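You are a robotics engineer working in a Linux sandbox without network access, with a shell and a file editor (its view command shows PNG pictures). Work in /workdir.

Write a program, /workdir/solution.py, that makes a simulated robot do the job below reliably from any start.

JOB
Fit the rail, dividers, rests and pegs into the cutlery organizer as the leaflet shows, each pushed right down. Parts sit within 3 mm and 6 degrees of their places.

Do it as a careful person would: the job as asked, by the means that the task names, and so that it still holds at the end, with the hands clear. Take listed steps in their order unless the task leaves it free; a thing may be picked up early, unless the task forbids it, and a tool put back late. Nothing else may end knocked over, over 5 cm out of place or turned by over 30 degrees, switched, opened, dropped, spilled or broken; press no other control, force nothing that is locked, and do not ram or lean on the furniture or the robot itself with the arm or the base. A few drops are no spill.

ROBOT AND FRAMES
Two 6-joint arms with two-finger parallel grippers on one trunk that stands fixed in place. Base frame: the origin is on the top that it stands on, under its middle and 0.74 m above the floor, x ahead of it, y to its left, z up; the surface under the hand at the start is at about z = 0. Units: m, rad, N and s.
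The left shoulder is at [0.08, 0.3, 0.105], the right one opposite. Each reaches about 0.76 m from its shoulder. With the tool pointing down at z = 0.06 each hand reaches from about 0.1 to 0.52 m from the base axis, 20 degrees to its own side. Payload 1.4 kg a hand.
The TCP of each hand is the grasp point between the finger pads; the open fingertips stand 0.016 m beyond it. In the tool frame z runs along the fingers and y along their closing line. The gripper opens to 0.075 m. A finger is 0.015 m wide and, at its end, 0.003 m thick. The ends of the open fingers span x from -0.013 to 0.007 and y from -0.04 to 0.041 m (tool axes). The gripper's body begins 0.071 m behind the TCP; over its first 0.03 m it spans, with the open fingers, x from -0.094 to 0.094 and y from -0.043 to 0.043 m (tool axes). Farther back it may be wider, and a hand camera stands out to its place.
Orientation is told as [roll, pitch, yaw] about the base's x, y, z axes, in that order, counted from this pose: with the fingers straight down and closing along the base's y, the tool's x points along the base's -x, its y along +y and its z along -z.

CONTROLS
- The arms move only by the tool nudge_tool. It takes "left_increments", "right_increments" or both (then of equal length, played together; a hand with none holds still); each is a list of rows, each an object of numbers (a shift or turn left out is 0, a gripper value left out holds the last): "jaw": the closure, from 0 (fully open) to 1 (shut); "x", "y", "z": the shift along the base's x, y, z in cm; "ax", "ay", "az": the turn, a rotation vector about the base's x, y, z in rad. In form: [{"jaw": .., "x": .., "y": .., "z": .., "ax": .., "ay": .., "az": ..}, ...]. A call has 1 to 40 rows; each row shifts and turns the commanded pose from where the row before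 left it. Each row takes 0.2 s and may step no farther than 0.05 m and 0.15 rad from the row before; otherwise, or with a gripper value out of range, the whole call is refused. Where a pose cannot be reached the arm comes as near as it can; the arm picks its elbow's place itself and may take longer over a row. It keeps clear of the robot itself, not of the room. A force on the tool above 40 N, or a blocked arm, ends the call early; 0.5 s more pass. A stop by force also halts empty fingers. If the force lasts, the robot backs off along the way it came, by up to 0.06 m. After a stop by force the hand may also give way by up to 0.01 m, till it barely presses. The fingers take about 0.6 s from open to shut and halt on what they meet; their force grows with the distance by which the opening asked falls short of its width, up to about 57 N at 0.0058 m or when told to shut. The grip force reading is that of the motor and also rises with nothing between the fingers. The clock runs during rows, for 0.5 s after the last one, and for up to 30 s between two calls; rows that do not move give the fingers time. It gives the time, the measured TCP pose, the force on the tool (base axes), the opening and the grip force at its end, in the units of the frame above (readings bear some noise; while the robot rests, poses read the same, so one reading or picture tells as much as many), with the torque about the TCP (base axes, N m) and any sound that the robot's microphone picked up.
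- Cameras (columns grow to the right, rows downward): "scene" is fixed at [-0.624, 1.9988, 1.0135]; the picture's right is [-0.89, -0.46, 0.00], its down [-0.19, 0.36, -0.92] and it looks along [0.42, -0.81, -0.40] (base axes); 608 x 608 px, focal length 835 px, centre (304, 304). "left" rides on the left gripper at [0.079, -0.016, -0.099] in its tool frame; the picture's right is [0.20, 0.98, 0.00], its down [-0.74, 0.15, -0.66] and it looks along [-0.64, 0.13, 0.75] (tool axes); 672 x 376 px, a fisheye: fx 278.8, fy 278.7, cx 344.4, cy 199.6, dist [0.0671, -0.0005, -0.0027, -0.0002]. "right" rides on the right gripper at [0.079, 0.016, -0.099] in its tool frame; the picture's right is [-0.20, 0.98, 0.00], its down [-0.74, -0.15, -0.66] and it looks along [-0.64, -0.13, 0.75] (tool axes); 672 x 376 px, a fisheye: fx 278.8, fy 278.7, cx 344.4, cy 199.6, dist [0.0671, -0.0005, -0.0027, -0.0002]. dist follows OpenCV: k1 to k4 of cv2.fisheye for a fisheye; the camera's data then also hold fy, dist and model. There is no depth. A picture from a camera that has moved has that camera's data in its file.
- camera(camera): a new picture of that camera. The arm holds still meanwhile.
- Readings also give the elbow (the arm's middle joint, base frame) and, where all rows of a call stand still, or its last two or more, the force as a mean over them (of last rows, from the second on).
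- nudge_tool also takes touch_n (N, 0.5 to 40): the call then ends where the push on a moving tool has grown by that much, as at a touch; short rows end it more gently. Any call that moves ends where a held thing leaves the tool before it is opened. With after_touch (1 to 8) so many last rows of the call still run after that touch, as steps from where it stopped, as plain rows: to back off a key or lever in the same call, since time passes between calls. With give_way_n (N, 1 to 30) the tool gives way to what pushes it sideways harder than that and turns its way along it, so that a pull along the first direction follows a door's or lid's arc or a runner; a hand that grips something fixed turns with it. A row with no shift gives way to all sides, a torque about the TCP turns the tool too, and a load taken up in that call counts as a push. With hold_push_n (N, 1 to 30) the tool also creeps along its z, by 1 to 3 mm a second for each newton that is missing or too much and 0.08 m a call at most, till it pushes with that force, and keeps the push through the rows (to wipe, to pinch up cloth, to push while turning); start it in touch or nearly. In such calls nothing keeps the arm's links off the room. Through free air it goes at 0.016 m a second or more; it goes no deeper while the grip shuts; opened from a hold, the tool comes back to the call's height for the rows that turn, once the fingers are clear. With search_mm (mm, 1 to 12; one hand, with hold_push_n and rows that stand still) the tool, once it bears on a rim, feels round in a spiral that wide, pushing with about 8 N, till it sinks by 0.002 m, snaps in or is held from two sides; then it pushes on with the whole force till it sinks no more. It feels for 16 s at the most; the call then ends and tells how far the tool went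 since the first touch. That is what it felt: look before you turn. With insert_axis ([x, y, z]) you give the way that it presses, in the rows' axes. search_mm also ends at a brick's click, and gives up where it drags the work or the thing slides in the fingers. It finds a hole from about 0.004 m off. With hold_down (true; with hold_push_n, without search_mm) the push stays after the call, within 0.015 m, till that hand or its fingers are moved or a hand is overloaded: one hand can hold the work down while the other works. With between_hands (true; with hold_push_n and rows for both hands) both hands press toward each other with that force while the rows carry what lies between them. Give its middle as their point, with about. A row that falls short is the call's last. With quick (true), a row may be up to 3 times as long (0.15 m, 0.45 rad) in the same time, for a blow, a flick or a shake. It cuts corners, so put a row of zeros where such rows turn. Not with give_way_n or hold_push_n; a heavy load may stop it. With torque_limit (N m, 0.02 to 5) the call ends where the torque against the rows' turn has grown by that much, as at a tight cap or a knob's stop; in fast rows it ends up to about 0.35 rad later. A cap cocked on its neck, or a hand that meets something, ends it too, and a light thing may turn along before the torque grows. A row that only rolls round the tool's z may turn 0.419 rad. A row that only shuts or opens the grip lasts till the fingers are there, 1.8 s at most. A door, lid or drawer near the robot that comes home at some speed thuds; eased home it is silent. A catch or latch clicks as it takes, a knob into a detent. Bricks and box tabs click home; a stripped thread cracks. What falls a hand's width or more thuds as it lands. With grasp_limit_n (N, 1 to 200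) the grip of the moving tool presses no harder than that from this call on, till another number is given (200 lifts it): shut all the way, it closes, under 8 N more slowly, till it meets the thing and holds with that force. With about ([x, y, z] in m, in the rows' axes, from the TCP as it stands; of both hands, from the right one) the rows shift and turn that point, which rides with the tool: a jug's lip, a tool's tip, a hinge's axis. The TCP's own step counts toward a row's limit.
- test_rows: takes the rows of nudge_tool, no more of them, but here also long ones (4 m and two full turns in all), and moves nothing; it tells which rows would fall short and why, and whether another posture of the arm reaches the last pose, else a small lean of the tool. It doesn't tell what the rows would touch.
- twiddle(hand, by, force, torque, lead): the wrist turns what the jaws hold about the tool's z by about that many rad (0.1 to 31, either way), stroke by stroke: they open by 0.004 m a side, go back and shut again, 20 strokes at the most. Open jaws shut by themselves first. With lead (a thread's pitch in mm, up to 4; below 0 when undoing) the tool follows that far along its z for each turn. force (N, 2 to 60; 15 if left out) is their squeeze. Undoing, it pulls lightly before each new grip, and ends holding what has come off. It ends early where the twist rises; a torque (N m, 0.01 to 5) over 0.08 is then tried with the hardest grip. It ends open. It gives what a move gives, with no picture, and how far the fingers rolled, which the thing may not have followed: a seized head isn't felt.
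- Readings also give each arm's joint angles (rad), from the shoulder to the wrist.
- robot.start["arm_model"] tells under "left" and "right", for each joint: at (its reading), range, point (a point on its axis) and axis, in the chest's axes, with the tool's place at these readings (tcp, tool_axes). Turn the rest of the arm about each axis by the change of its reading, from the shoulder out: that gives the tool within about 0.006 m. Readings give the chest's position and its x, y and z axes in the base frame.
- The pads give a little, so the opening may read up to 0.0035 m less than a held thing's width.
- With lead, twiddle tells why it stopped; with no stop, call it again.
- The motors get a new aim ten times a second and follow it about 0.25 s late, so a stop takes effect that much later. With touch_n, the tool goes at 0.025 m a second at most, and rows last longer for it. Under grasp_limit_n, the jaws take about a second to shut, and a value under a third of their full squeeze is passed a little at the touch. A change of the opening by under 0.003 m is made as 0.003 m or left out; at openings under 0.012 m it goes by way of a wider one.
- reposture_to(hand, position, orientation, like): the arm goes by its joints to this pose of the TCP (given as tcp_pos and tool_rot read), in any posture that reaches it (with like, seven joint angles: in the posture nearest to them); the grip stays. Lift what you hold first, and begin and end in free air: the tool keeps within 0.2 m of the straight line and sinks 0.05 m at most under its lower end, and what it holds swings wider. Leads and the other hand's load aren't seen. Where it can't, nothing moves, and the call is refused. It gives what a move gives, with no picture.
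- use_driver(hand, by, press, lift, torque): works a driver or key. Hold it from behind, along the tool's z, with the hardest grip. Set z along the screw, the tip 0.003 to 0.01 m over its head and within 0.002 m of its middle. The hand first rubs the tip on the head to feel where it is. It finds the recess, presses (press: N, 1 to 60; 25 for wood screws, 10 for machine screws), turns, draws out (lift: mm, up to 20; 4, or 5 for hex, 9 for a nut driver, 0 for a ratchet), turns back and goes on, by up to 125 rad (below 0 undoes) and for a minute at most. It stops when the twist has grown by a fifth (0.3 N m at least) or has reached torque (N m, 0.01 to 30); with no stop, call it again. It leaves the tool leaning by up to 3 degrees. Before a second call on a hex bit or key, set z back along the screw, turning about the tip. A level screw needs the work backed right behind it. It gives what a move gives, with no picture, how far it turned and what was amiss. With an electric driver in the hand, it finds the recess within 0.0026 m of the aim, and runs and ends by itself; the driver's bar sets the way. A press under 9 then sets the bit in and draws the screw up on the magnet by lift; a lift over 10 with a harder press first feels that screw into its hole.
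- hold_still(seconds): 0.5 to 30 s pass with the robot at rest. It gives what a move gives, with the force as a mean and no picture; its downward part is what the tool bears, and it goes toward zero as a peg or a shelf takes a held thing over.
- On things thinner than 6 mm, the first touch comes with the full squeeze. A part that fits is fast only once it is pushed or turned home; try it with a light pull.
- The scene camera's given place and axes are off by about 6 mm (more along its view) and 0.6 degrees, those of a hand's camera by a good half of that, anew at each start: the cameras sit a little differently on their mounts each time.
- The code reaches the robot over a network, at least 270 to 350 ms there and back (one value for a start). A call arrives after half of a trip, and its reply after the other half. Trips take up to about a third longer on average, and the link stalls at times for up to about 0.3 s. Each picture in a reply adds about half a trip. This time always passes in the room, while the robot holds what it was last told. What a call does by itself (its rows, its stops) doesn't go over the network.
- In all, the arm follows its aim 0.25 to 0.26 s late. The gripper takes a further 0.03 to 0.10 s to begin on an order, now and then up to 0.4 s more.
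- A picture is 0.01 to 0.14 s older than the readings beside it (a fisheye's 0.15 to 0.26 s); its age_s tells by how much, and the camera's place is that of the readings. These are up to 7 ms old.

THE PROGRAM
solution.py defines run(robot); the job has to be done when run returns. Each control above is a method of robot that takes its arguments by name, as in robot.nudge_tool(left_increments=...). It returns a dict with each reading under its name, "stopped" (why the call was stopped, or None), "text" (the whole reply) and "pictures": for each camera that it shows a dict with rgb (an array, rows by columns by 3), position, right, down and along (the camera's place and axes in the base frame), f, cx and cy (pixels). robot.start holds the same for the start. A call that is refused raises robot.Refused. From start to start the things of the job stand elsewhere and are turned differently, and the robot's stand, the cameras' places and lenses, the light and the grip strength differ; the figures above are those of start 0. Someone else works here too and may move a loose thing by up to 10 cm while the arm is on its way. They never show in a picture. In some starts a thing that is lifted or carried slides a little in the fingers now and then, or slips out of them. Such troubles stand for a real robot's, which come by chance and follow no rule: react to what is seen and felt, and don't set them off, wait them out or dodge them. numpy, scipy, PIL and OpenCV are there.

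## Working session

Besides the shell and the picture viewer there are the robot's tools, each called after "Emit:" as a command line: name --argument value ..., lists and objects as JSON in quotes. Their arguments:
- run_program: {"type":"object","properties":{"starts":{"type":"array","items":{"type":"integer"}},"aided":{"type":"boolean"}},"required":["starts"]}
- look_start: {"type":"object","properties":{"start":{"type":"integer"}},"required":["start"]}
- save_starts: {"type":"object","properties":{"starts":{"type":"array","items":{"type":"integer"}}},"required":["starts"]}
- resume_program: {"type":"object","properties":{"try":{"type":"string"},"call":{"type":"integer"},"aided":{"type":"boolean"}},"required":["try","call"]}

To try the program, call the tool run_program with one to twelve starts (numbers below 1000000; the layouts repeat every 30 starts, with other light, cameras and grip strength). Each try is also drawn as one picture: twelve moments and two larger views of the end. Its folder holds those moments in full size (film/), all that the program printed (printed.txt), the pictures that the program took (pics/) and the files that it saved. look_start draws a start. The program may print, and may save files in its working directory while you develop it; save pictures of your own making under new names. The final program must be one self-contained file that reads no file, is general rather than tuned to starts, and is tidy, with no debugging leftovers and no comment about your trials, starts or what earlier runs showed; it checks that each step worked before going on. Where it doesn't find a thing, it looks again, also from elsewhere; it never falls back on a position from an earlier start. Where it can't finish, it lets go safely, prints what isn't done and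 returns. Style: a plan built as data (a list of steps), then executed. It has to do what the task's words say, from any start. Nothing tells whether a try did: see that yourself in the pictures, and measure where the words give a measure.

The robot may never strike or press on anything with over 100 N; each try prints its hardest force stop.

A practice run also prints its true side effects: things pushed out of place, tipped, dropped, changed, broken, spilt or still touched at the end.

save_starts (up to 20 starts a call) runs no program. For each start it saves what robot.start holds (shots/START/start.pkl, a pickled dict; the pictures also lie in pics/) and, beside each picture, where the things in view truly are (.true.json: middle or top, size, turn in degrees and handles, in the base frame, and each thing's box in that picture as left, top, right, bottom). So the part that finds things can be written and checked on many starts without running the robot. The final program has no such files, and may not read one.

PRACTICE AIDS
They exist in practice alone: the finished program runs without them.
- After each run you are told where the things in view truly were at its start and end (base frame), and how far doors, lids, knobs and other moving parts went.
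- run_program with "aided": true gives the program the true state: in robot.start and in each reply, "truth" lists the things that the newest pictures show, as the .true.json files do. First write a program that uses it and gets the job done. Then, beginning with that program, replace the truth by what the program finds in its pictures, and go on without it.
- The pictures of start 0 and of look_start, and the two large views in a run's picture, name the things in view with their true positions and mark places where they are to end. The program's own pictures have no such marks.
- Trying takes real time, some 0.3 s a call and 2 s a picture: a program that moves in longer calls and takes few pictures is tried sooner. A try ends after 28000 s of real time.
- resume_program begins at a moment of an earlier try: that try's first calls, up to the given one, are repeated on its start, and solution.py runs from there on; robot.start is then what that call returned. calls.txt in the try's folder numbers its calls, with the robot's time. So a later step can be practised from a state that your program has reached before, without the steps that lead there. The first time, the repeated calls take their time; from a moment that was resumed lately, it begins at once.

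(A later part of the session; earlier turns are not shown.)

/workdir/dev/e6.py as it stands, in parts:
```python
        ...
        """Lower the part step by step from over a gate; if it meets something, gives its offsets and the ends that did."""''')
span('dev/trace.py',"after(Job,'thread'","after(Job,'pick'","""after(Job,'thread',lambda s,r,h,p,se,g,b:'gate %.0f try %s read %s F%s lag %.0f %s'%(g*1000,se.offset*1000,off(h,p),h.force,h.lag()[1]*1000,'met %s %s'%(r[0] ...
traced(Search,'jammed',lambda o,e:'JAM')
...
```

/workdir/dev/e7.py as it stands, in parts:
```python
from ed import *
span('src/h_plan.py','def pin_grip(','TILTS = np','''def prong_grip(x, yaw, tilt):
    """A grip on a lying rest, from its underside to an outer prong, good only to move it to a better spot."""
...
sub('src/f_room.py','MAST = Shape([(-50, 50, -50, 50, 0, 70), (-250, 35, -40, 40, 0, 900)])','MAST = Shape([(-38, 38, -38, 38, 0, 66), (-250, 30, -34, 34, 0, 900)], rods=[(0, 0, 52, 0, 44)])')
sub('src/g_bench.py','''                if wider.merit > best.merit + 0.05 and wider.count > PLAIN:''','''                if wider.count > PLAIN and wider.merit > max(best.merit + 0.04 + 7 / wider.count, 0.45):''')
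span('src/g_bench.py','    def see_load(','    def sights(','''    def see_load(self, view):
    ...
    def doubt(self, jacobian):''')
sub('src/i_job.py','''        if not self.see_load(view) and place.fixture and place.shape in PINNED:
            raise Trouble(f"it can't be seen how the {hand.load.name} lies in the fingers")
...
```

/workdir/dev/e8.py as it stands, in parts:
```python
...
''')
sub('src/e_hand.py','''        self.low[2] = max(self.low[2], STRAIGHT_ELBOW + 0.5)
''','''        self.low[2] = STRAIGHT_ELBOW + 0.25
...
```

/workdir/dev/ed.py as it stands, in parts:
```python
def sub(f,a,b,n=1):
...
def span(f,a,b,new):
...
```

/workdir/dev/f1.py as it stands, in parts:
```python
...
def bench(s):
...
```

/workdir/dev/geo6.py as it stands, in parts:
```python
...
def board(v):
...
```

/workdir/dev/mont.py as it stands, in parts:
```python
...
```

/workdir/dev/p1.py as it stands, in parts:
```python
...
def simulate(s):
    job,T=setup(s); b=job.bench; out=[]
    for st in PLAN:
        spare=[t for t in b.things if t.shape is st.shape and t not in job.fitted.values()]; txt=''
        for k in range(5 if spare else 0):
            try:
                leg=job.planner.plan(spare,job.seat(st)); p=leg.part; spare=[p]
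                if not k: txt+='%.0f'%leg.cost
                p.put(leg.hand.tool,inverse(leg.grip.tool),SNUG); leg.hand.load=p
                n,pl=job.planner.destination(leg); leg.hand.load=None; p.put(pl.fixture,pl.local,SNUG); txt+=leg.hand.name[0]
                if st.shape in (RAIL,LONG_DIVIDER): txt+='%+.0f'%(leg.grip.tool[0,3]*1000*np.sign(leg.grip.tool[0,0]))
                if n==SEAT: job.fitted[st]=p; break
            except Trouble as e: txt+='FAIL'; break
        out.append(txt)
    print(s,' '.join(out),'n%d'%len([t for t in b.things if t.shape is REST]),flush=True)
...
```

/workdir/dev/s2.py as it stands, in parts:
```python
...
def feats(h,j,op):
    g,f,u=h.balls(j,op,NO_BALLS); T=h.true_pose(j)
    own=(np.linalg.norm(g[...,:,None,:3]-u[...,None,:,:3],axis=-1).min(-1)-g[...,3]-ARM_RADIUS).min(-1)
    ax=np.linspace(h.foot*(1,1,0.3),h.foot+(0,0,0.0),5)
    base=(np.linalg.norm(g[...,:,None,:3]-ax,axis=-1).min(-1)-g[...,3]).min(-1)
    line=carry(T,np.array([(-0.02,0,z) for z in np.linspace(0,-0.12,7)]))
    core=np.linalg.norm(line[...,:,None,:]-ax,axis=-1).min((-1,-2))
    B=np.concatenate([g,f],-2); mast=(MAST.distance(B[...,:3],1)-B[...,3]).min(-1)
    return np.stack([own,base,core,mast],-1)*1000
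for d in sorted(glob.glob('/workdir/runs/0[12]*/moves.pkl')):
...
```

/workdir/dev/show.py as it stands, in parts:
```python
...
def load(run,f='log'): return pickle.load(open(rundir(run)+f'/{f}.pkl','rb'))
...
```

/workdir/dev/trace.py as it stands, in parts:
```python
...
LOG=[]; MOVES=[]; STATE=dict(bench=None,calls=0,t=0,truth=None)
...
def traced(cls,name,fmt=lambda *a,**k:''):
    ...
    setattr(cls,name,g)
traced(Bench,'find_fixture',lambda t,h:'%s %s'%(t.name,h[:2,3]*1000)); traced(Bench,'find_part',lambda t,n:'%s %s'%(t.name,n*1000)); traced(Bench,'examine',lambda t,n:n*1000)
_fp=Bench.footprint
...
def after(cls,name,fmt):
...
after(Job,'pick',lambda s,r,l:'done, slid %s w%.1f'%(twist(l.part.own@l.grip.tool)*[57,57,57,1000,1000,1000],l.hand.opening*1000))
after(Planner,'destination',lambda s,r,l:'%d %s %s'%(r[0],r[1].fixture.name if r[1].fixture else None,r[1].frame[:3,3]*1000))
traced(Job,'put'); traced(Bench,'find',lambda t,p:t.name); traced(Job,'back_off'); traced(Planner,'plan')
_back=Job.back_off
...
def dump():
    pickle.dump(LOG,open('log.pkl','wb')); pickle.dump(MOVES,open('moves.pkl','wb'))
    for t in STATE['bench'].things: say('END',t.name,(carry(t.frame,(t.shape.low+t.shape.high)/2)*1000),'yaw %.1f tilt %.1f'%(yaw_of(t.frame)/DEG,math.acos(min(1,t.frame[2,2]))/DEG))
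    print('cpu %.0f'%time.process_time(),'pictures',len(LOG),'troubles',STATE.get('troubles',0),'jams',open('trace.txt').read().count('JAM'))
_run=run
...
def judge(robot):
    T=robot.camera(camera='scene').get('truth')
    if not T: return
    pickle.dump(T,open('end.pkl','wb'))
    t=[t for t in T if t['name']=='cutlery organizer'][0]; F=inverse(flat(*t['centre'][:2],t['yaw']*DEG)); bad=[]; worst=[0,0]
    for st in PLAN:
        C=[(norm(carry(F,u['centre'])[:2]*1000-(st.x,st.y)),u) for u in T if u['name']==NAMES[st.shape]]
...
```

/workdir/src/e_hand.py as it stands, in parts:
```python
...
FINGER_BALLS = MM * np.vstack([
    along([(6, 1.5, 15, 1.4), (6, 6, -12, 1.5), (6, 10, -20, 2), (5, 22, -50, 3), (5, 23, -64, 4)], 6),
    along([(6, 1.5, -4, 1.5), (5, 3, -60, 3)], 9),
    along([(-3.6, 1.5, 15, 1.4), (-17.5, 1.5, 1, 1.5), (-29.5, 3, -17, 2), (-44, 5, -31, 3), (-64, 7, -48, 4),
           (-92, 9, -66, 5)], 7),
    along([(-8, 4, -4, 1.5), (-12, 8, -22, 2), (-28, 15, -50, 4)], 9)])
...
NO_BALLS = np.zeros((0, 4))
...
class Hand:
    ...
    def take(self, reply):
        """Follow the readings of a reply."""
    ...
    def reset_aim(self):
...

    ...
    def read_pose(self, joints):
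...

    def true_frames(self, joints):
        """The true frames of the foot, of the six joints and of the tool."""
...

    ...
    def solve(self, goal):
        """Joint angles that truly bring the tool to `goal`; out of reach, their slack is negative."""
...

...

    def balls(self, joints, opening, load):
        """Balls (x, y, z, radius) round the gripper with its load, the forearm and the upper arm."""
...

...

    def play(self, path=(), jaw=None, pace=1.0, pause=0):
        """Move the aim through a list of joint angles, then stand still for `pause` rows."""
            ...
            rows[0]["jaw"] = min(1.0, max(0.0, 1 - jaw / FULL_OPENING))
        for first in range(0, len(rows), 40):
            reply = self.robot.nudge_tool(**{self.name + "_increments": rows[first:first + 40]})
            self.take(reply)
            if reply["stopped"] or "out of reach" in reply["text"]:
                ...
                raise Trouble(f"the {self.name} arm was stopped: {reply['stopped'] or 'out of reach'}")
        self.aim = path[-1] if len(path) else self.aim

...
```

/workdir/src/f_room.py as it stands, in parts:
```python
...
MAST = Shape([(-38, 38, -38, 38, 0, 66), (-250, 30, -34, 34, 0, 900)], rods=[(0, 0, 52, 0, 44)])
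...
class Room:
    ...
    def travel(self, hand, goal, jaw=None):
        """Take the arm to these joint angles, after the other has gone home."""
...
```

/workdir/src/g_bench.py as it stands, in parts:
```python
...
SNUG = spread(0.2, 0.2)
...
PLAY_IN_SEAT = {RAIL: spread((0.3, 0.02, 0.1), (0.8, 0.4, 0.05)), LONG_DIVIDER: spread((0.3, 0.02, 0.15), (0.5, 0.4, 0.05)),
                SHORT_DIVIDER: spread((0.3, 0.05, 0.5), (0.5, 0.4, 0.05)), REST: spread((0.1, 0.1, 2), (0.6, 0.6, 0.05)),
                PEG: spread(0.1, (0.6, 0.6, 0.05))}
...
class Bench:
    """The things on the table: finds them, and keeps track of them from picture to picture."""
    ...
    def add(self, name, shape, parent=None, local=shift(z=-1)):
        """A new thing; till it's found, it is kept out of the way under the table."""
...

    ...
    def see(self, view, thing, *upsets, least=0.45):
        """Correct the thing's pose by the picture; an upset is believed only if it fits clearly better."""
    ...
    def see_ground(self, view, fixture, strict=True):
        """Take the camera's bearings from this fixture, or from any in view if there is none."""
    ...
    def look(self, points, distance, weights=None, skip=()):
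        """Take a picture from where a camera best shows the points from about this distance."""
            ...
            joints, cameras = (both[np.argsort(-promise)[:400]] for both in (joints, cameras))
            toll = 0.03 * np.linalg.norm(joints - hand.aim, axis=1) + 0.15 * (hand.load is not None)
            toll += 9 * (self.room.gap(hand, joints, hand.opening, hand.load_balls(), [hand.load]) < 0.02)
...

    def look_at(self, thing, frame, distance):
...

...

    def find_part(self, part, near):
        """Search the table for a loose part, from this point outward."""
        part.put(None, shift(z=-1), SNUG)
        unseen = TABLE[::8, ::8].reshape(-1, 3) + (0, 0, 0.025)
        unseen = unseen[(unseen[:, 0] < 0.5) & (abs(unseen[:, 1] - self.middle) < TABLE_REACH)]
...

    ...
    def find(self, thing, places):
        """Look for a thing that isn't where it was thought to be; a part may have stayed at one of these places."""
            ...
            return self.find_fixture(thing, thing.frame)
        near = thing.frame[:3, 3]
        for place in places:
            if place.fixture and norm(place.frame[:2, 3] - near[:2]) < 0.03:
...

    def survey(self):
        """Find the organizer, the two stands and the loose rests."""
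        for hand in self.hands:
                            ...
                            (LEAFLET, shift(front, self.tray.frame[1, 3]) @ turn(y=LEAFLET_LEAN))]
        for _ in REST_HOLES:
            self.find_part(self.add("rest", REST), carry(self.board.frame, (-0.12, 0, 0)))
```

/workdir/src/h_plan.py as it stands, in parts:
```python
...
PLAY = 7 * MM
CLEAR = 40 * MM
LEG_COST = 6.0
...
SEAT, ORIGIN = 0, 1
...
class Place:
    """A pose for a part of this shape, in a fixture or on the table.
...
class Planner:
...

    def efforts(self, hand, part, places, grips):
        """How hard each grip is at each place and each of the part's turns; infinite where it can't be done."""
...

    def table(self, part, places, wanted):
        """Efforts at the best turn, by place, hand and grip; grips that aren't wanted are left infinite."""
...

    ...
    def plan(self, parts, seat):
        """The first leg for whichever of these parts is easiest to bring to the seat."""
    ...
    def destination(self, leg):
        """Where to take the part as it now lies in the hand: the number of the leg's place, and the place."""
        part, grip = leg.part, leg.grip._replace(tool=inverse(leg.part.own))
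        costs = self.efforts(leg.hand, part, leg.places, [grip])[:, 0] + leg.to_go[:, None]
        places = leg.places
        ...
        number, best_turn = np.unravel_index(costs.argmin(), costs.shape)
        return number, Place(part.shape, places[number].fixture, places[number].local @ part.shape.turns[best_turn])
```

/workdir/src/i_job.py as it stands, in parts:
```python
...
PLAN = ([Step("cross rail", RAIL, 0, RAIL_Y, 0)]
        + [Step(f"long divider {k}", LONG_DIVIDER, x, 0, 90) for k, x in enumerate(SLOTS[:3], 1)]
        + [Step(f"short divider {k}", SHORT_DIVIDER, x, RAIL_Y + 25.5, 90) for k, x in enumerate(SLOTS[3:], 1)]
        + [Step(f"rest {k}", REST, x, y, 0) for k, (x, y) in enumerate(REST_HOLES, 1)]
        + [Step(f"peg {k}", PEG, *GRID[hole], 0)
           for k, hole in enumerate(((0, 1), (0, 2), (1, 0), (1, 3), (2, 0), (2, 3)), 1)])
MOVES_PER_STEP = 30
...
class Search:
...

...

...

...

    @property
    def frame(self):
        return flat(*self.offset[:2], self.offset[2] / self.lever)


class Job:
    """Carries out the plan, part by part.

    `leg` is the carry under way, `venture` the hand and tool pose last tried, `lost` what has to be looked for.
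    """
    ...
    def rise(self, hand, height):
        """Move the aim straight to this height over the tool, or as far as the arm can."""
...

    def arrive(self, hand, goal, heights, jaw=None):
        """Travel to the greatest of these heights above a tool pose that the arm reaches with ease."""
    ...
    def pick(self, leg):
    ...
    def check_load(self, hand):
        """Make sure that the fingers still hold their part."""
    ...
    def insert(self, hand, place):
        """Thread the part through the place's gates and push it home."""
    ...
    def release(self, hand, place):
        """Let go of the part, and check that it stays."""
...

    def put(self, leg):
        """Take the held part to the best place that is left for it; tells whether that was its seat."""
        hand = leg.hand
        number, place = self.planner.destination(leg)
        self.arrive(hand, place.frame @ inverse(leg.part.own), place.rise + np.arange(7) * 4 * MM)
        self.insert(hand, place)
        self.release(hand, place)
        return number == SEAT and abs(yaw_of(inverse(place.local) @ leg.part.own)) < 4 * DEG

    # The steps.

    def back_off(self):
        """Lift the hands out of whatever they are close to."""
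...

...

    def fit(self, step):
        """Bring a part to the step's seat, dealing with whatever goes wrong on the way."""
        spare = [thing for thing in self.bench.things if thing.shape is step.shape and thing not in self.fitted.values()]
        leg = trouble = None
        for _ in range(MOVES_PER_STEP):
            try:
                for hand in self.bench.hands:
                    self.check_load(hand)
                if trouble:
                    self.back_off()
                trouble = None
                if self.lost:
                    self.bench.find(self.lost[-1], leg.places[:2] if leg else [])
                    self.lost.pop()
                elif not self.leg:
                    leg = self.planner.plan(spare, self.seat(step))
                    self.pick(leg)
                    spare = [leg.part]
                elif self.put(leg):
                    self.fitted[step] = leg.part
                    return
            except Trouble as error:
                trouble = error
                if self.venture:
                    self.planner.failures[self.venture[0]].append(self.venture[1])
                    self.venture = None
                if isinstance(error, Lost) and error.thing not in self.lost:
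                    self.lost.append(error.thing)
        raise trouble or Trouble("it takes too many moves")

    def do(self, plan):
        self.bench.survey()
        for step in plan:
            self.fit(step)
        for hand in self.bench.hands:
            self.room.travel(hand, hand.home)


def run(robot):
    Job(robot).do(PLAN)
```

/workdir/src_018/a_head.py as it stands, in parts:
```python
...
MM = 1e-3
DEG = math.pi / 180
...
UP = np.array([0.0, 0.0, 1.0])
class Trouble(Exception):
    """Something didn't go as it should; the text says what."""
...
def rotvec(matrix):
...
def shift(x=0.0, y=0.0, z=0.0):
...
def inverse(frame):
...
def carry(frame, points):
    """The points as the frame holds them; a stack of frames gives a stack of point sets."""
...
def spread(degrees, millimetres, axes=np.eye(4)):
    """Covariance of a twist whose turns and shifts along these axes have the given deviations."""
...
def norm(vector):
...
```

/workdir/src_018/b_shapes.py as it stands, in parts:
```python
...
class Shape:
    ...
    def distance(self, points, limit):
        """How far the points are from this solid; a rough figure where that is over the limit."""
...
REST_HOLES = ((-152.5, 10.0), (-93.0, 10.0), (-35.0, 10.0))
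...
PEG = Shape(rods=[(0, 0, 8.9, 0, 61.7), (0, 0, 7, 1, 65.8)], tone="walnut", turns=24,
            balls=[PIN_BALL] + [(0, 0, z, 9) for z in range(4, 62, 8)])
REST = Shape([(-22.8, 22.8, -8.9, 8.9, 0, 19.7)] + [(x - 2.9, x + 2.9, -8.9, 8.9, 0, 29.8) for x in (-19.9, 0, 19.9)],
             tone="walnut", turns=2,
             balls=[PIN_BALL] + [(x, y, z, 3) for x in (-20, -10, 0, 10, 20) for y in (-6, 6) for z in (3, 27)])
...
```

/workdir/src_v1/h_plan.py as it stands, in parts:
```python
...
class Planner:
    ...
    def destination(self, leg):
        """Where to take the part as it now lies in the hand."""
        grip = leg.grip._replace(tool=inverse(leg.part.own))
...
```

```bash
cd /workdir/dev; cat > s5.py <<'EOF'
from lib import *
from scipy.optimize import minimize
class R: start=pickle.load(open('/workdir/shots/0/start.pkl','rb'))
b=Bench(R); h=b.hands[0]
J,bad=pickle.load(open('selfcol.pkl','rb')); T=h.read_pose(J)
near=T[:,1,3]>0.11; J,bad,T=J[near],bad[near],T[near]
fr=h.true_frames(J)
def best(d):
    o=np.argsort(d); e=np.cumsum(~bad[o])+(bad.sum()-np.cumsum(bad[o])); k=e.argmin(); return int(e[k]),round(d[o][k]*1000)
rng=np.random.default_rng(0)
def segd(A0,A1,B0,B1):
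    A=np.linspace(A0,A1,9,axis=1); d=(B1-B0)[:,None]; t=np.clip(((A-B0[:,None])*d).sum(-1)/((d*d).sum(-1)+1e-12),0,1)
    return np.linalg.norm(A-B0[:,None]-t[...,None]*d,axis=-1).min(1)
for name,Fr in (('base',np.broadcast_to(fr[0],T.shape)),('link1',fr[1]),('upper',fr[2])):
  for hn,Hf in (('tool',T),('j5',fr[5])):
    def dist(v):
        c=lambda F,p:F[:,:3,:3]@p+F[:,:3,3]
        return segd(c(Hf,v[0:3]),c(Hf,v[3:6]),c(Fr,v[6:9]),c(Fr,v[9:12]))
    def loss(v):
        z=(dist(v)-v[12])/0.004; return np.logaddexp(0,np.where(bad,z,-z)).clip(0,6).sum()+(v[:12]**2).sum()*20
    res=[]
    for k in range(4):
        v=np.r_[rng.normal(0,0.02,3),rng.normal((-0.04,0,-0.1),0.03),rng.normal((0,0,-0.08),0.03),rng.normal(0,0.03,3),0.1]; v[12]=best(dist(v))[1]/1000
        r=minimize(loss,v,method='L-BFGS-B',options=dict(maxiter=120)); res.append((r.fun,r.x))
    f,v=min(res,key=lambda x:x[0]); print(name,hn,round(f),best(dist(v)),np.round(v*1000))
EOF
time python3 s5.py
```

```text
base tool 128 (39, 134) [ -68.    4.  -58.  -25.   -1.  -47.  -24.  -97. -154.   -9.    6.  -41.  137.]
base j5 142 (41, 152) [  55.   -8.   -1.   12.    8. -103.  -10.    5.  -23.  -15.  -70. -107.  153.]
link1 tool 192 (55, 90) [-22.  -3. -48. -69.   4. -69.  52.   7. -35.  -4.  15.  32.  93.]
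link1 j5 212 (59, 110) [  41.  -17.  -44.  -22.   -6. -107.   15.   -9.  -25.    9.   15.  -51.  113.]
upper tool 186 (72, 248) [ -38.   -3. -159.  -44.   -9. -166.   45. -223.   86. -157. -169.   34.  249.]
upper j5 202 (61, 19) [  36. -127.  -10. -112.  -22.  -30.  -78.   -9. -140.   45.  -25.  107.   21.]
real	0m15.267s
user	0m30.103s
sys	0m0.080s
```

```bash
cd /workdir/dev; cat > s6.py <<'EOF'
from show import *
import re
class R: start=pickle.load(open('/workdir/shots/0/start.pkl','rb'))
b=Bench(R); h=b.hands[0]
D=[(j,t) for j,t in load('022_0','out') if 'every' in t or ('row 6:' in t and 'body' in t)]
J=np.array([j for j,t in D]); bad=np.array(['body' in t for j,t in D]); T=h.read_pose(J)
P=carry(T,np.linspace((-0.02,0,-0.04),(-0.06,0,-0.055),5))-h.foot*(1,1,0)
d=np.linalg.norm(P-np.clip(P,(0,-0.03,0),(0,0.03,0.046)),axis=-1).min(1)
np.set_printoptions(precision=2)
for k in list(np.argsort(-d*bad)[:22])+list(np.argsort(d+bad)[:12]):
    print(int(bad[k]),'%.0f'%(d[k]*1000),J[k],np.round((T[k,:3,3]-h.foot*(1,1,0))*1000),T[k,:3,2],T[k,:3,0],re.findall(r'short by ([\d.]+)',D[k][1]))
EOF
python3 s6.py
```

```text
1 259 [-1.11  0.12  0.79 -1.13 -0.62  1.95] [  21. -333.   36.] [-0.44 -0.43 -0.79] [-0.57 -0.55  0.61] ['0.013']
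1 237 [-2.31 -0.09  0.43 -0.31  0.16 -1.34] [-103. -217.  111.] [ 0.14 -0.08 -0.99] [ 0.86 -0.48  0.17] ['0.127']
1 214 [-2.14 -0.14  0.56 -0.48 -0.06 -0.82] [ -97. -193.   78.] [-0.09 -0.02 -1.  ] [ 0.98  0.18 -0.09] ['0.096']
1 211 [-2.1  -0.11  0.66 -0.58 -0.12 -1.33] [ -98. -208.   46.] [-0.12  0.04 -0.99] [ 0.95 -0.28 -0.13] ['0.139']
1 202 [-2.31 -0.14  0.56 -0.42 -0.   -0.36] [-117. -151.   81.] [-0. -0. -1.] [ 0.89  0.46 -0.  ] ['0.092']
1 202 [-2.07 -0.2   0.52 -0.35 -0.01 -0.39] [ -77. -171.  101.] [-0.03 -0.02 -1.  ] [ 0.78  0.63 -0.03] ['0.028']
1 197 [ 1.73 -0.8   1.21 -1.3  -0.1  -0.08] [-26. 236.  61.] [-0.03  0.78 -0.63] [ 0.02 -0.63 -0.78] ['0.006']
1 195 [-2.16 -0.11  0.64 -0.38  0.55  1.86] [ -72. -202.   57.] [ 0.51 -0.18 -0.84] [-0.79  0.28 -0.54] ['0.069']
1 187 [-1.9  -0.17  0.69 -0.44  0.44  1.77] [ -37. -206.   52.] [ 0.43 -0.07 -0.9 ] [-0.89  0.14 -0.44] ['0.024']
1 180 [-1.97 -0.04  0.79 -0.51  0.77 -1.22] [  66. -218.   90.] [ 0.71 -0.11 -0.69] [ 0.68 -0.11  0.72] ['0.054']
1 174 [-2.03 -0.17  0.74 -0.54  0.05 -1.06] [ -40. -187.   46.] [ 0.06  0.   -1.  ] [1.   0.05 0.06] ['0.073']
1 174 [ 1.62 -0.54  1.18 -1.14 -0.64 -0.82] [ 64. 203.  21.] [ 0.58  0.41 -0.7 ] [-0.57 -0.41 -0.71] ['0.03']
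1 171 [-1.22 -0.3   0.93 -0.7  -0.72  1.68] [ -67. -229.   92.] [-0.6  -0.28 -0.75] [-0.68 -0.32  0.66] ['0.013']
1 171 [-1.35  0.31  0.72 -0.51 -0.63  0.79] [ -87. -179.   28.] [-0.67  0.27 -0.7 ] [-0.65  0.26  0.72] ['0.041']
1 170 [ 1.54 -0.85  1.06 -0.84 -0.6  -0.66] [ 77. 177.  84.] [ 0.58  0.47 -0.67] [-0.51 -0.42 -0.75] ['0.056']
1 170 [-2.13  0.01  0.51 -0.13  0.24 -0.53] [ -23. -154.  100.] [ 0.4   0.19 -0.9 ] [0.81 0.38 0.44] ['0.065']
1 160 [-1.61 -0.28  1.07 -0.95 -0.47  1.92] [-119. -206.   29.] [-0.46 -0.13 -0.88] [-0.85 -0.24  0.48] ['0.129']
1 151 [-1.79 -0.14  0.63 -0.28 -0.01  0.05] [ -34. -131.   78.] [ 0.03  0.2  -0.98] [0.16 0.97 0.21] ['0.005']
1 148 [-1.47  0.16  0.72 -0.33 -0.5   0.67] [ -90. -138.   56.] [-0.52  0.4  -0.75] [-0.59  0.46  0.66] ['0.012']
1 138 [-1.7  -0.43  0.98 -0.67 -0.25 -1.11] [ -25. -160.   23.] [-0.26 -0.09 -0.96] [ 0.91  0.3  -0.28] ['0.005']
1 136 [-1.5  -0.38  0.93 -0.55  0.04  1.63] [ -26. -167.   31.] [ 0.04  0.   -1.  ] [-0.99 -0.14 -0.04] ['0.007']
1 135 [-2.99 -0.76  0.82 -0.14  0.5   1.42] [-90. -56. 100.] [ 0.01 -0.48 -0.88] [-0.02  0.88 -0.48] ['0.015']
0 114 [ 1.57 -0.45  1.04 -0.55  0.38 -1.48] [-103.  130.   45.] [-0.37 -0.03 -0.93] [-0.92 -0.08  0.37] []
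0 116 [ 0.63  0.29  0.68 -0.14 -0.15  0.14] [81. 21. 62.] [-0.5  -0.55 -0.67] [-0.45 -0.5   0.75] []
0 117 [ 0.15  0.19  0.77 -0.22 -0.25  0.26] [ 77. -40.  55.] [-0.61 -0.34 -0.71] [-0.62 -0.35  0.7 ] []
0 117 [-1.68 -0.54  1.14 -0.54  0.89  1.64] [  89. -121.   31.] [ 0.78 -0.05 -0.63] [-0.63  0.04 -0.78] []
0 118 [-1.04 -0.52  1.04 -0.54  0.39  1.49] [  88. -104.   21.] [ 0.34  0.17 -0.92] [-0.83 -0.41 -0.38] []
0 120 [ 2.04 -0.49  0.98 -0.48 -0.03 -1.62] [-99. 109.  35.] [ 0.03  0.01 -1.  ] [-0.91 -0.41 -0.03] []
0 120 [ 2.2  -0.44  0.95 -0.46 -0.11 -2.  ] [-108.  114.   31.] [ 0.12  0.03 -0.99] [-0.97 -0.2  -0.13] []
0 122 [ 1.17 -0.47  0.87 -0.24 -0.44 -1.94] [ 80. 102.  58.] [ 0.34 -0.3  -0.89] [-0.66  0.6  -0.45] []
0 122 [ 1.29 -0.57  0.98 -0.39  0.7   1.59] [-36. 139.  56.] [-0.62  0.17 -0.77] [ 0.74 -0.2  -0.64] []
0 122 [ 1.36 -0.79  0.77 -0.15  0.06  0.36] [ 21.  73. 110.] [-0.03  0.17 -0.98] [ 0.16 -0.97 -0.17] []
0 122 [ 1.64 -0.38  1.02 -0.59 -0.4   1.45] [ 96. 145.  43.] [ 0.4  -0.02 -0.92] [ 0.92 -0.04  0.4 ] []
0 123 [ 1.43 -0.76  1.11 -0.64 -0.58 -1.07] [ 77. 126.  39.] [ 0.58  0.16 -0.8 ] [-0.77 -0.22 -0.6 ] []
```

```bash
cd /workdir/dev; cat > s7.py <<'EOF'
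from lib import *
from scipy.optimize import differential_evolution
class R: start=pickle.load(open('/workdir/shots/0/start.pkl','rb'))
b=Bench(R); h=b.hands[0]
J,bad=pickle.load(open('selfcol.pkl','rb')); T=h.read_pose(J); F=h.foot*(1,1,0)
def best(d,bad):
    o=np.argsort(d); e=np.cumsum(~bad[o])+(bad.sum()-np.cumsum(bad[o])); k=e.argmin(); return int(e[k]),round(d[o][k]*1000)
def boxd(Q,r,lo,hi): return (np.linalg.norm(Q-np.clip(Q,lo,hi),axis=-1)-r).min(-1)
out=(T[:,1,3]>0.24)|((T[:,0,3]>0.13)&(T[:,1,3]>0.15)); print(out.sum(),bad[out].sum())
def base(v,s): return boxd(carry(T[s],np.linspace((v[3],0,v[4]),(v[5],0,v[6]),7))-F,0,(-v[0],-v[1],0),(v[0],v[1],v[2]))
r=differential_evolution(lambda v:best(base(v,out),bad[out])[0],[(0,0.1),(0,0.14),(0,0.2),(-0.06,0.04),(-0.1,0.02),(-0.09,0.08),(-0.2,-0.0)],maxiter=120,popsize=14,seed=0,polish=False,tol=0)
print('line',r.x*1000,best(base(r.x,out),bad[out])); v=r.x; th=best(base(v,out),bad[out])[1]/1000
for op in (0.02,0.075):
  g,f,u=h.balls(J,np.full(len(J),op),NO_BALLS); G=g[out][:,::2]
  r=differential_evolution(lambda v:best(boxd(G[...,:3]-F,G[...,3],(-v[0],-v[1],0),v),bad[out])[0],[(0,0.1),(0,0.14),(0,0.2)],maxiter=30,popsize=10,seed=0,polish=False,tol=0)
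  print('balls',op,r.x*1000,best(boxd(G[...,:3]-F,G[...,3],(-r.x[0],-r.x[1],0),r.x),bad[out]))
ins=~out&(base(v,slice(None))>th+0.006); print(ins.sum(),bad[ins].sum())
G=np.concatenate([g[ins][:,::2],f[ins]],1)
print('now',best((MAST.distance(G[...,:3],1)-G[...,3]).min(1),bad[ins]))
for k in np.flatnonzero(ins&bad):
    B=np.concatenate([g[k],f[k],u[k]]); d=MAST.distance(B[:,:3],1)-B[:,3]; print('%.0f'%(d.min()*1000),d.argmin(),np.round(B[d.argmin()]*1000),np.round(T[k,:3,3]*1000),np.round(J[k],2))
print(2*len(FINGER_BALLS),len(g[0]))
EOF
python3 s7.py
```

```text
356 75
line [  3.757  20.002  82.18  -33.554 -61.522 -49.783 -71.235] (21, 121)
balls 0.02 [19.941 87.754 33.739] (47, 40)
balls 0.075 [11.317 37.421 96.594] (36, 41)
270 31
now (29, -4)
53 104 [71. 87. 80.  8.] [127. 195.  45.] [-1.32 -0.05  0.75 -0.38  0.14 -0.39]
-2 57 [ 29.  31. 118.   2.] [-7. 71. 92.] [-1.22 -0.3   0.93 -0.7  -0.72  1.68]
36 136 [102.  59. 269.  40.] [114. 185.  61.] [-1.4  -0.02  0.67 -0.29  0.12 -0.31]
1 136 [-80.  75. 299.  40.] [ 37. 146. 100.] [-2.13  0.01  0.51 -0.13  0.24 -0.53]
-1 2 [48. -8. 37.  1.] [ 81. -33.  36.] [-1.11  0.12  0.79 -1.13 -0.62  1.95]
37 11 [ 31.  73. 121.   3.] [ 86. 110.  86.] [-2.31 -0.22  0.99 -0.49  0.8  -1.2 ]
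4 59 [-30.  44.  68.   3.] [-59.  94.  29.] [-1.61 -0.28  1.07 -0.95 -0.47  1.92]
4 136 [ 10.  78. 305.  40.] [ 26. 169.  78.] [-1.79 -0.14  0.63 -0.28 -0.01  0.05]
-4 14 [-77.  33. 175.   4.] [-43.  83. 111.] [-2.31 -0.09  0.43 -0.31  0.16 -1.34]
0 97 [ 5. 52. 43.  4.] [-27. 121.  28.] [-1.35  0.31  0.72 -0.51 -0.63  0.79]
1 63 [-18.  39. 107.   4.] [23. 94. 52.] [-1.9  -0.17  0.69 -0.44  0.44  1.77]
69 14 [ 13. 107. 109.   4.] [ 11. 168.  45.] [-2.24 -0.33  0.87 -0.48  0.06 -0.87]
-2 41 [-57.  37. 171.   5.] [-17. 129. 101.] [-2.07 -0.2   0.52 -0.35 -0.01 -0.39]
87 41 [-77. 126.  86.   5.] [  0. 198.  23.] [-2.31 -0.37  0.97 -0.57  0.02 -0.54]
59 63 [  7.  97. 108.   4.] [ 27. 158.  47.] [-1.77 -0.47  0.9  -0.38  0.23  1.77]
85 14 [  2. 123. 121.   4.] [ 13. 183.  57.] [-2.41 -0.28  0.83 -0.37  0.16 -0.72]
35 136 [ 93.  75. 179.  40.] [-52. 174.  35.] [-1.43  0.14  0.93 -0.55 -0.67  0.82]
68 41 [ 58. 108.  58.   5.] [177. 131.  74.] [-1.76 -0.42  1.1  -0.7   0.76 -1.6 ]
4 136 [-57.  78. 241.  40.] [ 76. 175.  67.] [-2.05  0.05  0.72 -0.24  0.32 -0.49]
35 41 [-17.  74. 112.   5.] [ 35. 140.  23.] [-1.7  -0.43  0.98 -0.67 -0.25 -1.11]
67 60 [ 36. 106.  84.   3.] [ 79. 153.  45.] [-1.68 -0.56  0.97 -0.51  0.46  1.34]
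11 40 [15. 53. 70.  5.] [126.  82.  90.] [-1.97 -0.04  0.79 -0.51  0.77 -1.22]
1 90 [ 11.  40. 162.   5.] [-12.  98.  57.] [-2.16 -0.11  0.64 -0.38  0.55  1.86]
8 90 [30. 56. 45.  5.] [-30. 162.  56.] [-1.47  0.16  0.72 -0.33 -0.5   0.67]
7 41 [-113.   46.  152.    5.] [-37. 107.  78.] [-2.14 -0.14  0.56 -0.48 -0.06 -0.82]
53 132 [ -8. 108. 200.  21.] [-33. 147.  66.] [-2.69 -0.58  1.   -0.5   0.35 -1.81]
-4 14 [-43.  30. 109.   4.] [-38.  92.  46.] [-2.1  -0.11  0.66 -0.58 -0.12 -1.33]
26 41 [-118.   65.  147.    5.] [-57. 149.  81.] [-2.31 -0.14  0.56 -0.42 -0.   -0.36]
15 14 [ 24.  53. 110.   4.] [ 20. 113.  46.] [-2.03 -0.17  0.74 -0.54  0.05 -1.06]
81 108 [ 79. 108. 164.   8.] [108. 206.  93.] [-1.4  -0.55  0.78 -0.22  0.01 -0.77]
35 63 [35. 72. 95.  4.] [ 34. 133.  31.] [-1.5  -0.38  0.93 -0.55  0.04  1.63]
98 136
```

```bash
cd /workdir/dev; python3 - <<'EOF'
s=open('s2.py').read()
s=s.replace("    return np.stack([own,base,core,mast],-1)*1000","""    Q=carry(h.read_pose(j),np.array([(-0.042,0,-0.066)]))[...,0,:]-h.foot*(1,1,0)
    palm=np.linalg.norm(Q-np.clip(Q,(0,-0.02,0),(0,0.02,0.082)),axis=-1)
    Q=carry(h.read_pose(j),np.array([(-0.02,0,-0.045)]))[...,0,:]-h.foot*(1,1,0)
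    p2=np.linalg.norm(Q-np.clip(Q,(0,-0.03,0),(0,0.03,0.046)),axis=-1)
    return np.stack([palm,p2,core,mast],-1)*1000""")
open('s2.py','w').write(s)
EOF
python3 s2.py | awk 'NR<6 || NR>13'
```

```text
8025
[112. 114. 122. 128. 132. 135. 140. 145. 152.]
[112. 115. 124. 124. 126. 128. 132. 137. 144.]
[ 96. 100. 102. 117. 123. 133. 142. 150. 161.]
[-6. -6. -2. -0.  4.  7. 11. 16. 18.]
017_start12 368 [146. 130. 158.  34.] [146. 132. 158.  41.]
018_start3 478 [201. 196. 165.  32.] [209. 205. 175.  32.]
018_start7 441 [206. 232. 216.  33.] [372. 415. 366.  80.]
021_start2 457 [130. 113. 142. 220.] [133. 124. 143. 222.]
021_start2 460 [130. 112. 142. 219.] [131. 122. 141. 220.]
021_start2 464 [125. 117. 144. 151.] [136. 130. 146. 159.]
021_start2 468 [129. 112. 142. 207.] [132. 125. 143. 207.]
021_start2 472 [125. 117. 144. 151.] [135. 128. 145. 156.]
021_start2 473 [140. 131. 128. 152.] [143. 136. 142. 154.]
021_start2 477 [123. 115. 143. 119.] [131. 127. 144. 128.]
021_start2 481 [141. 125. 151. 143.] [143. 130. 151. 150.]
021_start5 374 [122. 115. 133. 132.] [128. 122. 136. 143.]
021_start5 377 [122. 115. 133. 132.] [127. 121. 135. 142.]
021_start5 380 [125. 117. 134. 117.] [129. 122. 135. 121.]
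021_start5 384 [118. 117. 142. 106.] [122. 124. 145. 118.]
```

```bash
cd /workdir/dev; cat > e9.py <<'EOF'
from ed import *
sub('src/e_hand.py','    def balls(self, joints, opening, load):','''    def cramp(self, joints):
        """From 0 to 1, how likely the robot is to hold the hand back for coming too near the arm's own foot."""
        palm = carry(self.read_pose(joints), [(-0.02, 0, -0.045)])[..., 0, :] - self.foot * (1, 1, 0)
        gap = np.linalg.norm(palm - np.clip(palm, (0, -0.03, 0), (0, 0.03, 0.046)), axis=-1)
        return np.clip((0.142 - gap) / 0.024, 0, 1)

    def balls(self, joints, opening, load):''')
span('src/e_hand.py','        for first in range(0, len(rows), 40):','        self.aim = path[-1]','''        for first in range(0, len(rows), 40):
            self.nudge(rows[first:first + 40])
''')
sub('src/e_hand.py','    def play(self, path=()','''    def nudge(self, rows, **options):
        try:
            reply = self.robot.nudge_tool(**{self.name + "_increments": rows}, **options)
        except self.robot.Refused as refusal:
            raise Trouble(f"the {self.name} arm refused to move: {refusal}") from refusal
        self.take(reply)
        if reply["stopped"] or "out of reach" in reply["text"]:
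            self.reset_aim()
            raise Trouble(f"the {self.name} arm was stopped: {reply['stopped'] or 'out of reach'}")

    def play(self, path=()''')
sub('src/g_bench.py','0.15 * (hand.load is not None)','0.15 * (hand.load is not None) + hand.cramp(joints)')
span('src/h_plan.py','    def efforts(','    def table(','''    def efforts(self, hand, part, places, grips, least_gap=0.8 * MM):
        """How hard each grip is at each place and each of the part's turns; infinite where it can't be done."""
        tools = np.array([place.frame for place in places])[:, None, None] @ part.shape.turns @ np.array([[grip.tool] for grip in grips])
        widths, rises = np.array([grip.width for grip in grips]), np.array([place.rise for place in places])
        result = np.full(tools.shape[:3], np.inf)
        index = np.argwhere((tools[..., 2, 2] < -0.4) & (abs(tools[..., 2, 1]) < 0.2))
        for chunk in np.array_split(index, 1 + len(index) // 300):
            low = tools[tuple(chunk.T)]
            joints = hand.solve(np.array([low, low + np.multiply.outer(rises[chunk[:, 0]], shift(z=1) - shift())]))
            slack = hand.slack(joints).min(0)
            good = slack > 0.025
            if good.any():
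                gap = self.room.gap(hand, joints[0, good], widths[chunk[good, 1]] + 2 * PLAY, skip=[part])
                cost = (0.1 / slack[good]) ** 2 + (7 * MM / (np.maximum(gap, 0) + 2 * MM)) ** 2 + 3 * np.maximum(-gap, 0) / MM
                cost += (low[good, 2, 1] / 0.1) ** 2 + 2 * LEG_COST * hand.cramp(joints[:, good]).max(0)
                for failed in self.failures[hand]:
                    cost += LEG_COST * np.exp(-(((low[good] - failed) * (2, 2, 2, 50)) ** 2).sum((1, 2)))
                result[tuple(chunk[good].T)] = np.where(gap > least_gap, cost, np.inf)
        return result

''')
sub('src/h_plan.py','costs = self.efforts(leg.hand, part, leg.places, [grip])[:, 0]','costs = self.efforts(leg.hand, part, leg.places, [grip], -2 * MM)[:, 0]')
sub('src/h_plan.py','''    @property
    def frame(self):
        return self.local if self.fixture is None else self.fixture.frame @ self.local
''','''    @property
    def frame(self):
        return self.local if self.fixture is None else self.fixture.frame @ self.local

    def holds(self, part):
        off = inverse(self.local) @ part.own
        askew = min(norm(rotvec(off @ other)) for other in part.shape.turns)
        return part.parent is self.fixture and norm(off[:3, 3]) < 2.5 * MM and askew < 4 * DEG
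''')
sub('src/g_bench.py','''        for _ in REST_HOLES:
            self.find_part(self.add("rest", REST), carry(self.board.frame, (-0.12, 0, 0)))
''','''        return [self.add("rest", REST, None, self.board.frame @ shift(-0.12, 0, -1)) for _ in REST_HOLES]
''')
sub('src/g_bench.py','"""Find the organizer, the two stands and the loose rests."""','"""Find the organizer and the two stands, and give the loose rests, which are yet to be found."""')
sub('src/g_bench.py','''    def find_part(self, part, near):
        """Search the table for a loose part, from this point outward."""
        part.put(None, shift(z=-1), SNUG)
''','''    def find_part(self, part):
        """Search the table for a loose part, outward from where it was last."""
        near = part.frame[:3, 3] * (1, 1, 0)
        part.put(None, shift(*near[:2], -1), SNUG)
''')
span('src/g_bench.py','        near = thing.frame[:3, 3]\n','    def survey(','''        last = thing.frame
        for place in places:
            if place.fixture and norm((place.frame - last)[:3, 3] * (1, 1, 0.4)) < 0.03:
                thing.put(place.fixture, place.local @ place.nearest_turn(last), PLAY_IN_SEAT[thing.shape])
                view = self.look_at(thing, thing.frame, 0.2)
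                self.see_ground(view, place.fixture)
                if self.see(view, thing, spread((0, 0, 2), (4, 0.5, 0)), least=0.55):
                    return
        thing.put(None, last, SNUG)
        self.find_part(thing)

''')
sub('src/h_plan.py','''    def holds(self, part):
        off = inverse(self.local) @ part.own
        askew = min(norm(rotvec(off @ other)) for other in part.shape.turns)
''','''    def nearest_turn(self, frame):
        return min(self.shape.turns, key=lambda other: norm(self.frame @ other - frame))

    def holds(self, part):
        off = inverse(self.frame @ self.nearest_turn(part.frame)) @ part.frame
        askew = norm(rotvec(off)) * (part.shape is not PEG)
''')
span('src/i_job.py','    def put(self, leg):','    # The steps.','''    def put(self, leg):
        """Take the held part to the best place that is left for it."""
        place = self.planner.destination(leg)
        self.arrive(leg.hand, place.frame @ inverse(leg.part.own), place.rise + np.arange(7) * 4 * MM)
        self.insert(leg.hand, place)
        self.release(leg.hand, place)

''')
sub('src/h_plan.py',"""in the hand: the number of the leg's place, and the place.""","in the hand.")
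sub('src/h_plan.py','return number, Place(part.shape','return Place(part.shape')
span('src/i_job.py','    def fit(self, step):',None,'''    def fit(self, step):
        """Bring a part to the step's seat, dealing with whatever goes wrong on the way."""
        spare = [thing for thing in self.bench.things if thing.shape is step.shape and thing not in self.fitted.values()]
        seat, origin, trouble = self.seat(step), [], None
        for _ in range(MOVES_PER_STEP):
            try:
                for hand in self.bench.hands:
                    self.check_load(hand)
                if trouble:
                    self.back_off()
                trouble = None
                if self.lost:
                    self.bench.find(self.lost[-1], [seat] + origin)
                    self.lost.pop()
                elif self.leg:
                    self.put(self.leg)
                elif any(map(seat.holds, spare)):
                    self.fitted[step] = next(filter(seat.holds, spare))
                    return
                else:
                    leg = self.planner.plan(spare, seat)
                    origin = [leg.places[ORIGIN]]
                    self.pick(leg)
                    spare = [leg.part]
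            except Trouble as error:
                trouble = error
                if self.venture:
                    self.planner.failures[self.venture[0]].append(self.venture[1])
                    self.venture = None
                if isinstance(error, Lost) and error.thing not in self.lost:
                    self.lost.append(error.thing)
        raise Trouble(f"{step.name}: {trouble or 'it takes too many moves'}")

    def inspect(self):
        """Look the organizer over, and take back the steps whose parts no picture shows in their seats."""
        doubtful = dict(self.fitted)
        for _ in range(4):
            if doubtful:
                view = self.bench.look(np.array([carry(part.frame, part.shape.high * UP) for part in doubtful.values()]), 0.22,
                                       skip=doubtful.values())
                self.bench.see_ground(view, self.bench.tray, strict=False)
                doubtful = {step: part for step, part in doubtful.items() if not self.bench.see(view, part, least=0.4)}
        for step in doubtful:
            del self.fitted[step]
        return list(doubtful.items())

    def wind_up(self):
        """Set down what is still held, and take the hands clear."""
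        for _ in range(5):
            with contextlib.suppress(Trouble):
                for hand in self.bench.hands:
                    self.check_load(hand)
                self.back_off()
                if self.leg:
                    self.leg.to_go[SEAT] = np.inf
                    self.put(self.leg)
                for hand in self.bench.hands:
                    self.room.travel(hand, hand.home)
                return
        if self.leg:
            with contextlib.suppress(Trouble):
                self.leg.hand.nudge([{"z": -1.0}] * 30, touch_n=6)
            with contextlib.suppress(Trouble):
                self.leg.hand.play(jaw=self.leg.grip.width + 2 * PLAY)
                self.rise(self.leg.hand, 2 * CLEAR)

    def do(self, plan):
        try:
            self.lost = self.bench.survey()
            for step in plan:
                self.fit(step)
            for step, part in self.inspect():
                self.lost.append(part)
                self.fit(step)
        except Trouble as trouble:
            print(f"Stopped, because {trouble}.")
        self.wind_up()
        undone = [step.name for step in plan if step not in self.fitted]
        print("Not done: " + ", ".join(undone) if undone else "All parts are fitted.")


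def run(robot):
    Job(robot).do(PLAN)
''')
sub('dev/trace.py',"lambda t,n:'%s %s'%(t.name,n*1000)","lambda t:'%s %s'%(t.name,t.frame[:3,3]*1000)")
sub('dev/trace.py',"lambda s,r,l:'%d %s %s'%(r[0],r[1].fixture.name if r[1].fixture else None,r[1].frame[:3,3]*1000)","lambda s,r,l:'%s %s'%(r.fixture.name if r.fixture else None,r.frame[:3,3]*1000)")
sub('dev/trace.py',"traced(Job,'put');","after(Job,'inspect',lambda s,r:[a.name for a,b in r]); traced(Job,'inspect'); traced(Job,'put');")
sub('dev/trace.py',"    T=robot.camera(camera='scene').get('truth')\n    if not T: return\n","    T=robot.camera(camera='scene').get('truth')\n    if not T: return\n    T=T+[u for e in LOG[-3:] for u in e['truth']]\n")
sub('dev/trace.py',"STATE.get('troubles',0),'jams'","STATE.get('troubles',1)-1,'jams'")
sub('dev/trace.py',"LIMIT=8","LIMIT=10")
sub('dev/p1.py',"n,pl=job.planner.destination(leg)","pl=job.planner.destination(leg)")
sub('dev/p1.py',"if n==SEAT:","if job.seat(st).holds(p):")
EOF
python3 e9.py; python3 p1.py 2 5; cd ..; dev/mk.sh dev/trace.py
```

```text
2 8l+27 11r+58 21l+58l-15 22l+58l-29 9r 10r 8r 9r 37rrr 7r 7r 6r 7r 6r 7r n3
5 10l+94 8r+58 8r+58 9r+58 9r 9r 8r 8r 33rrr 7r 7r 7r 6r 7r 7r n3
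1951 solution.py
```

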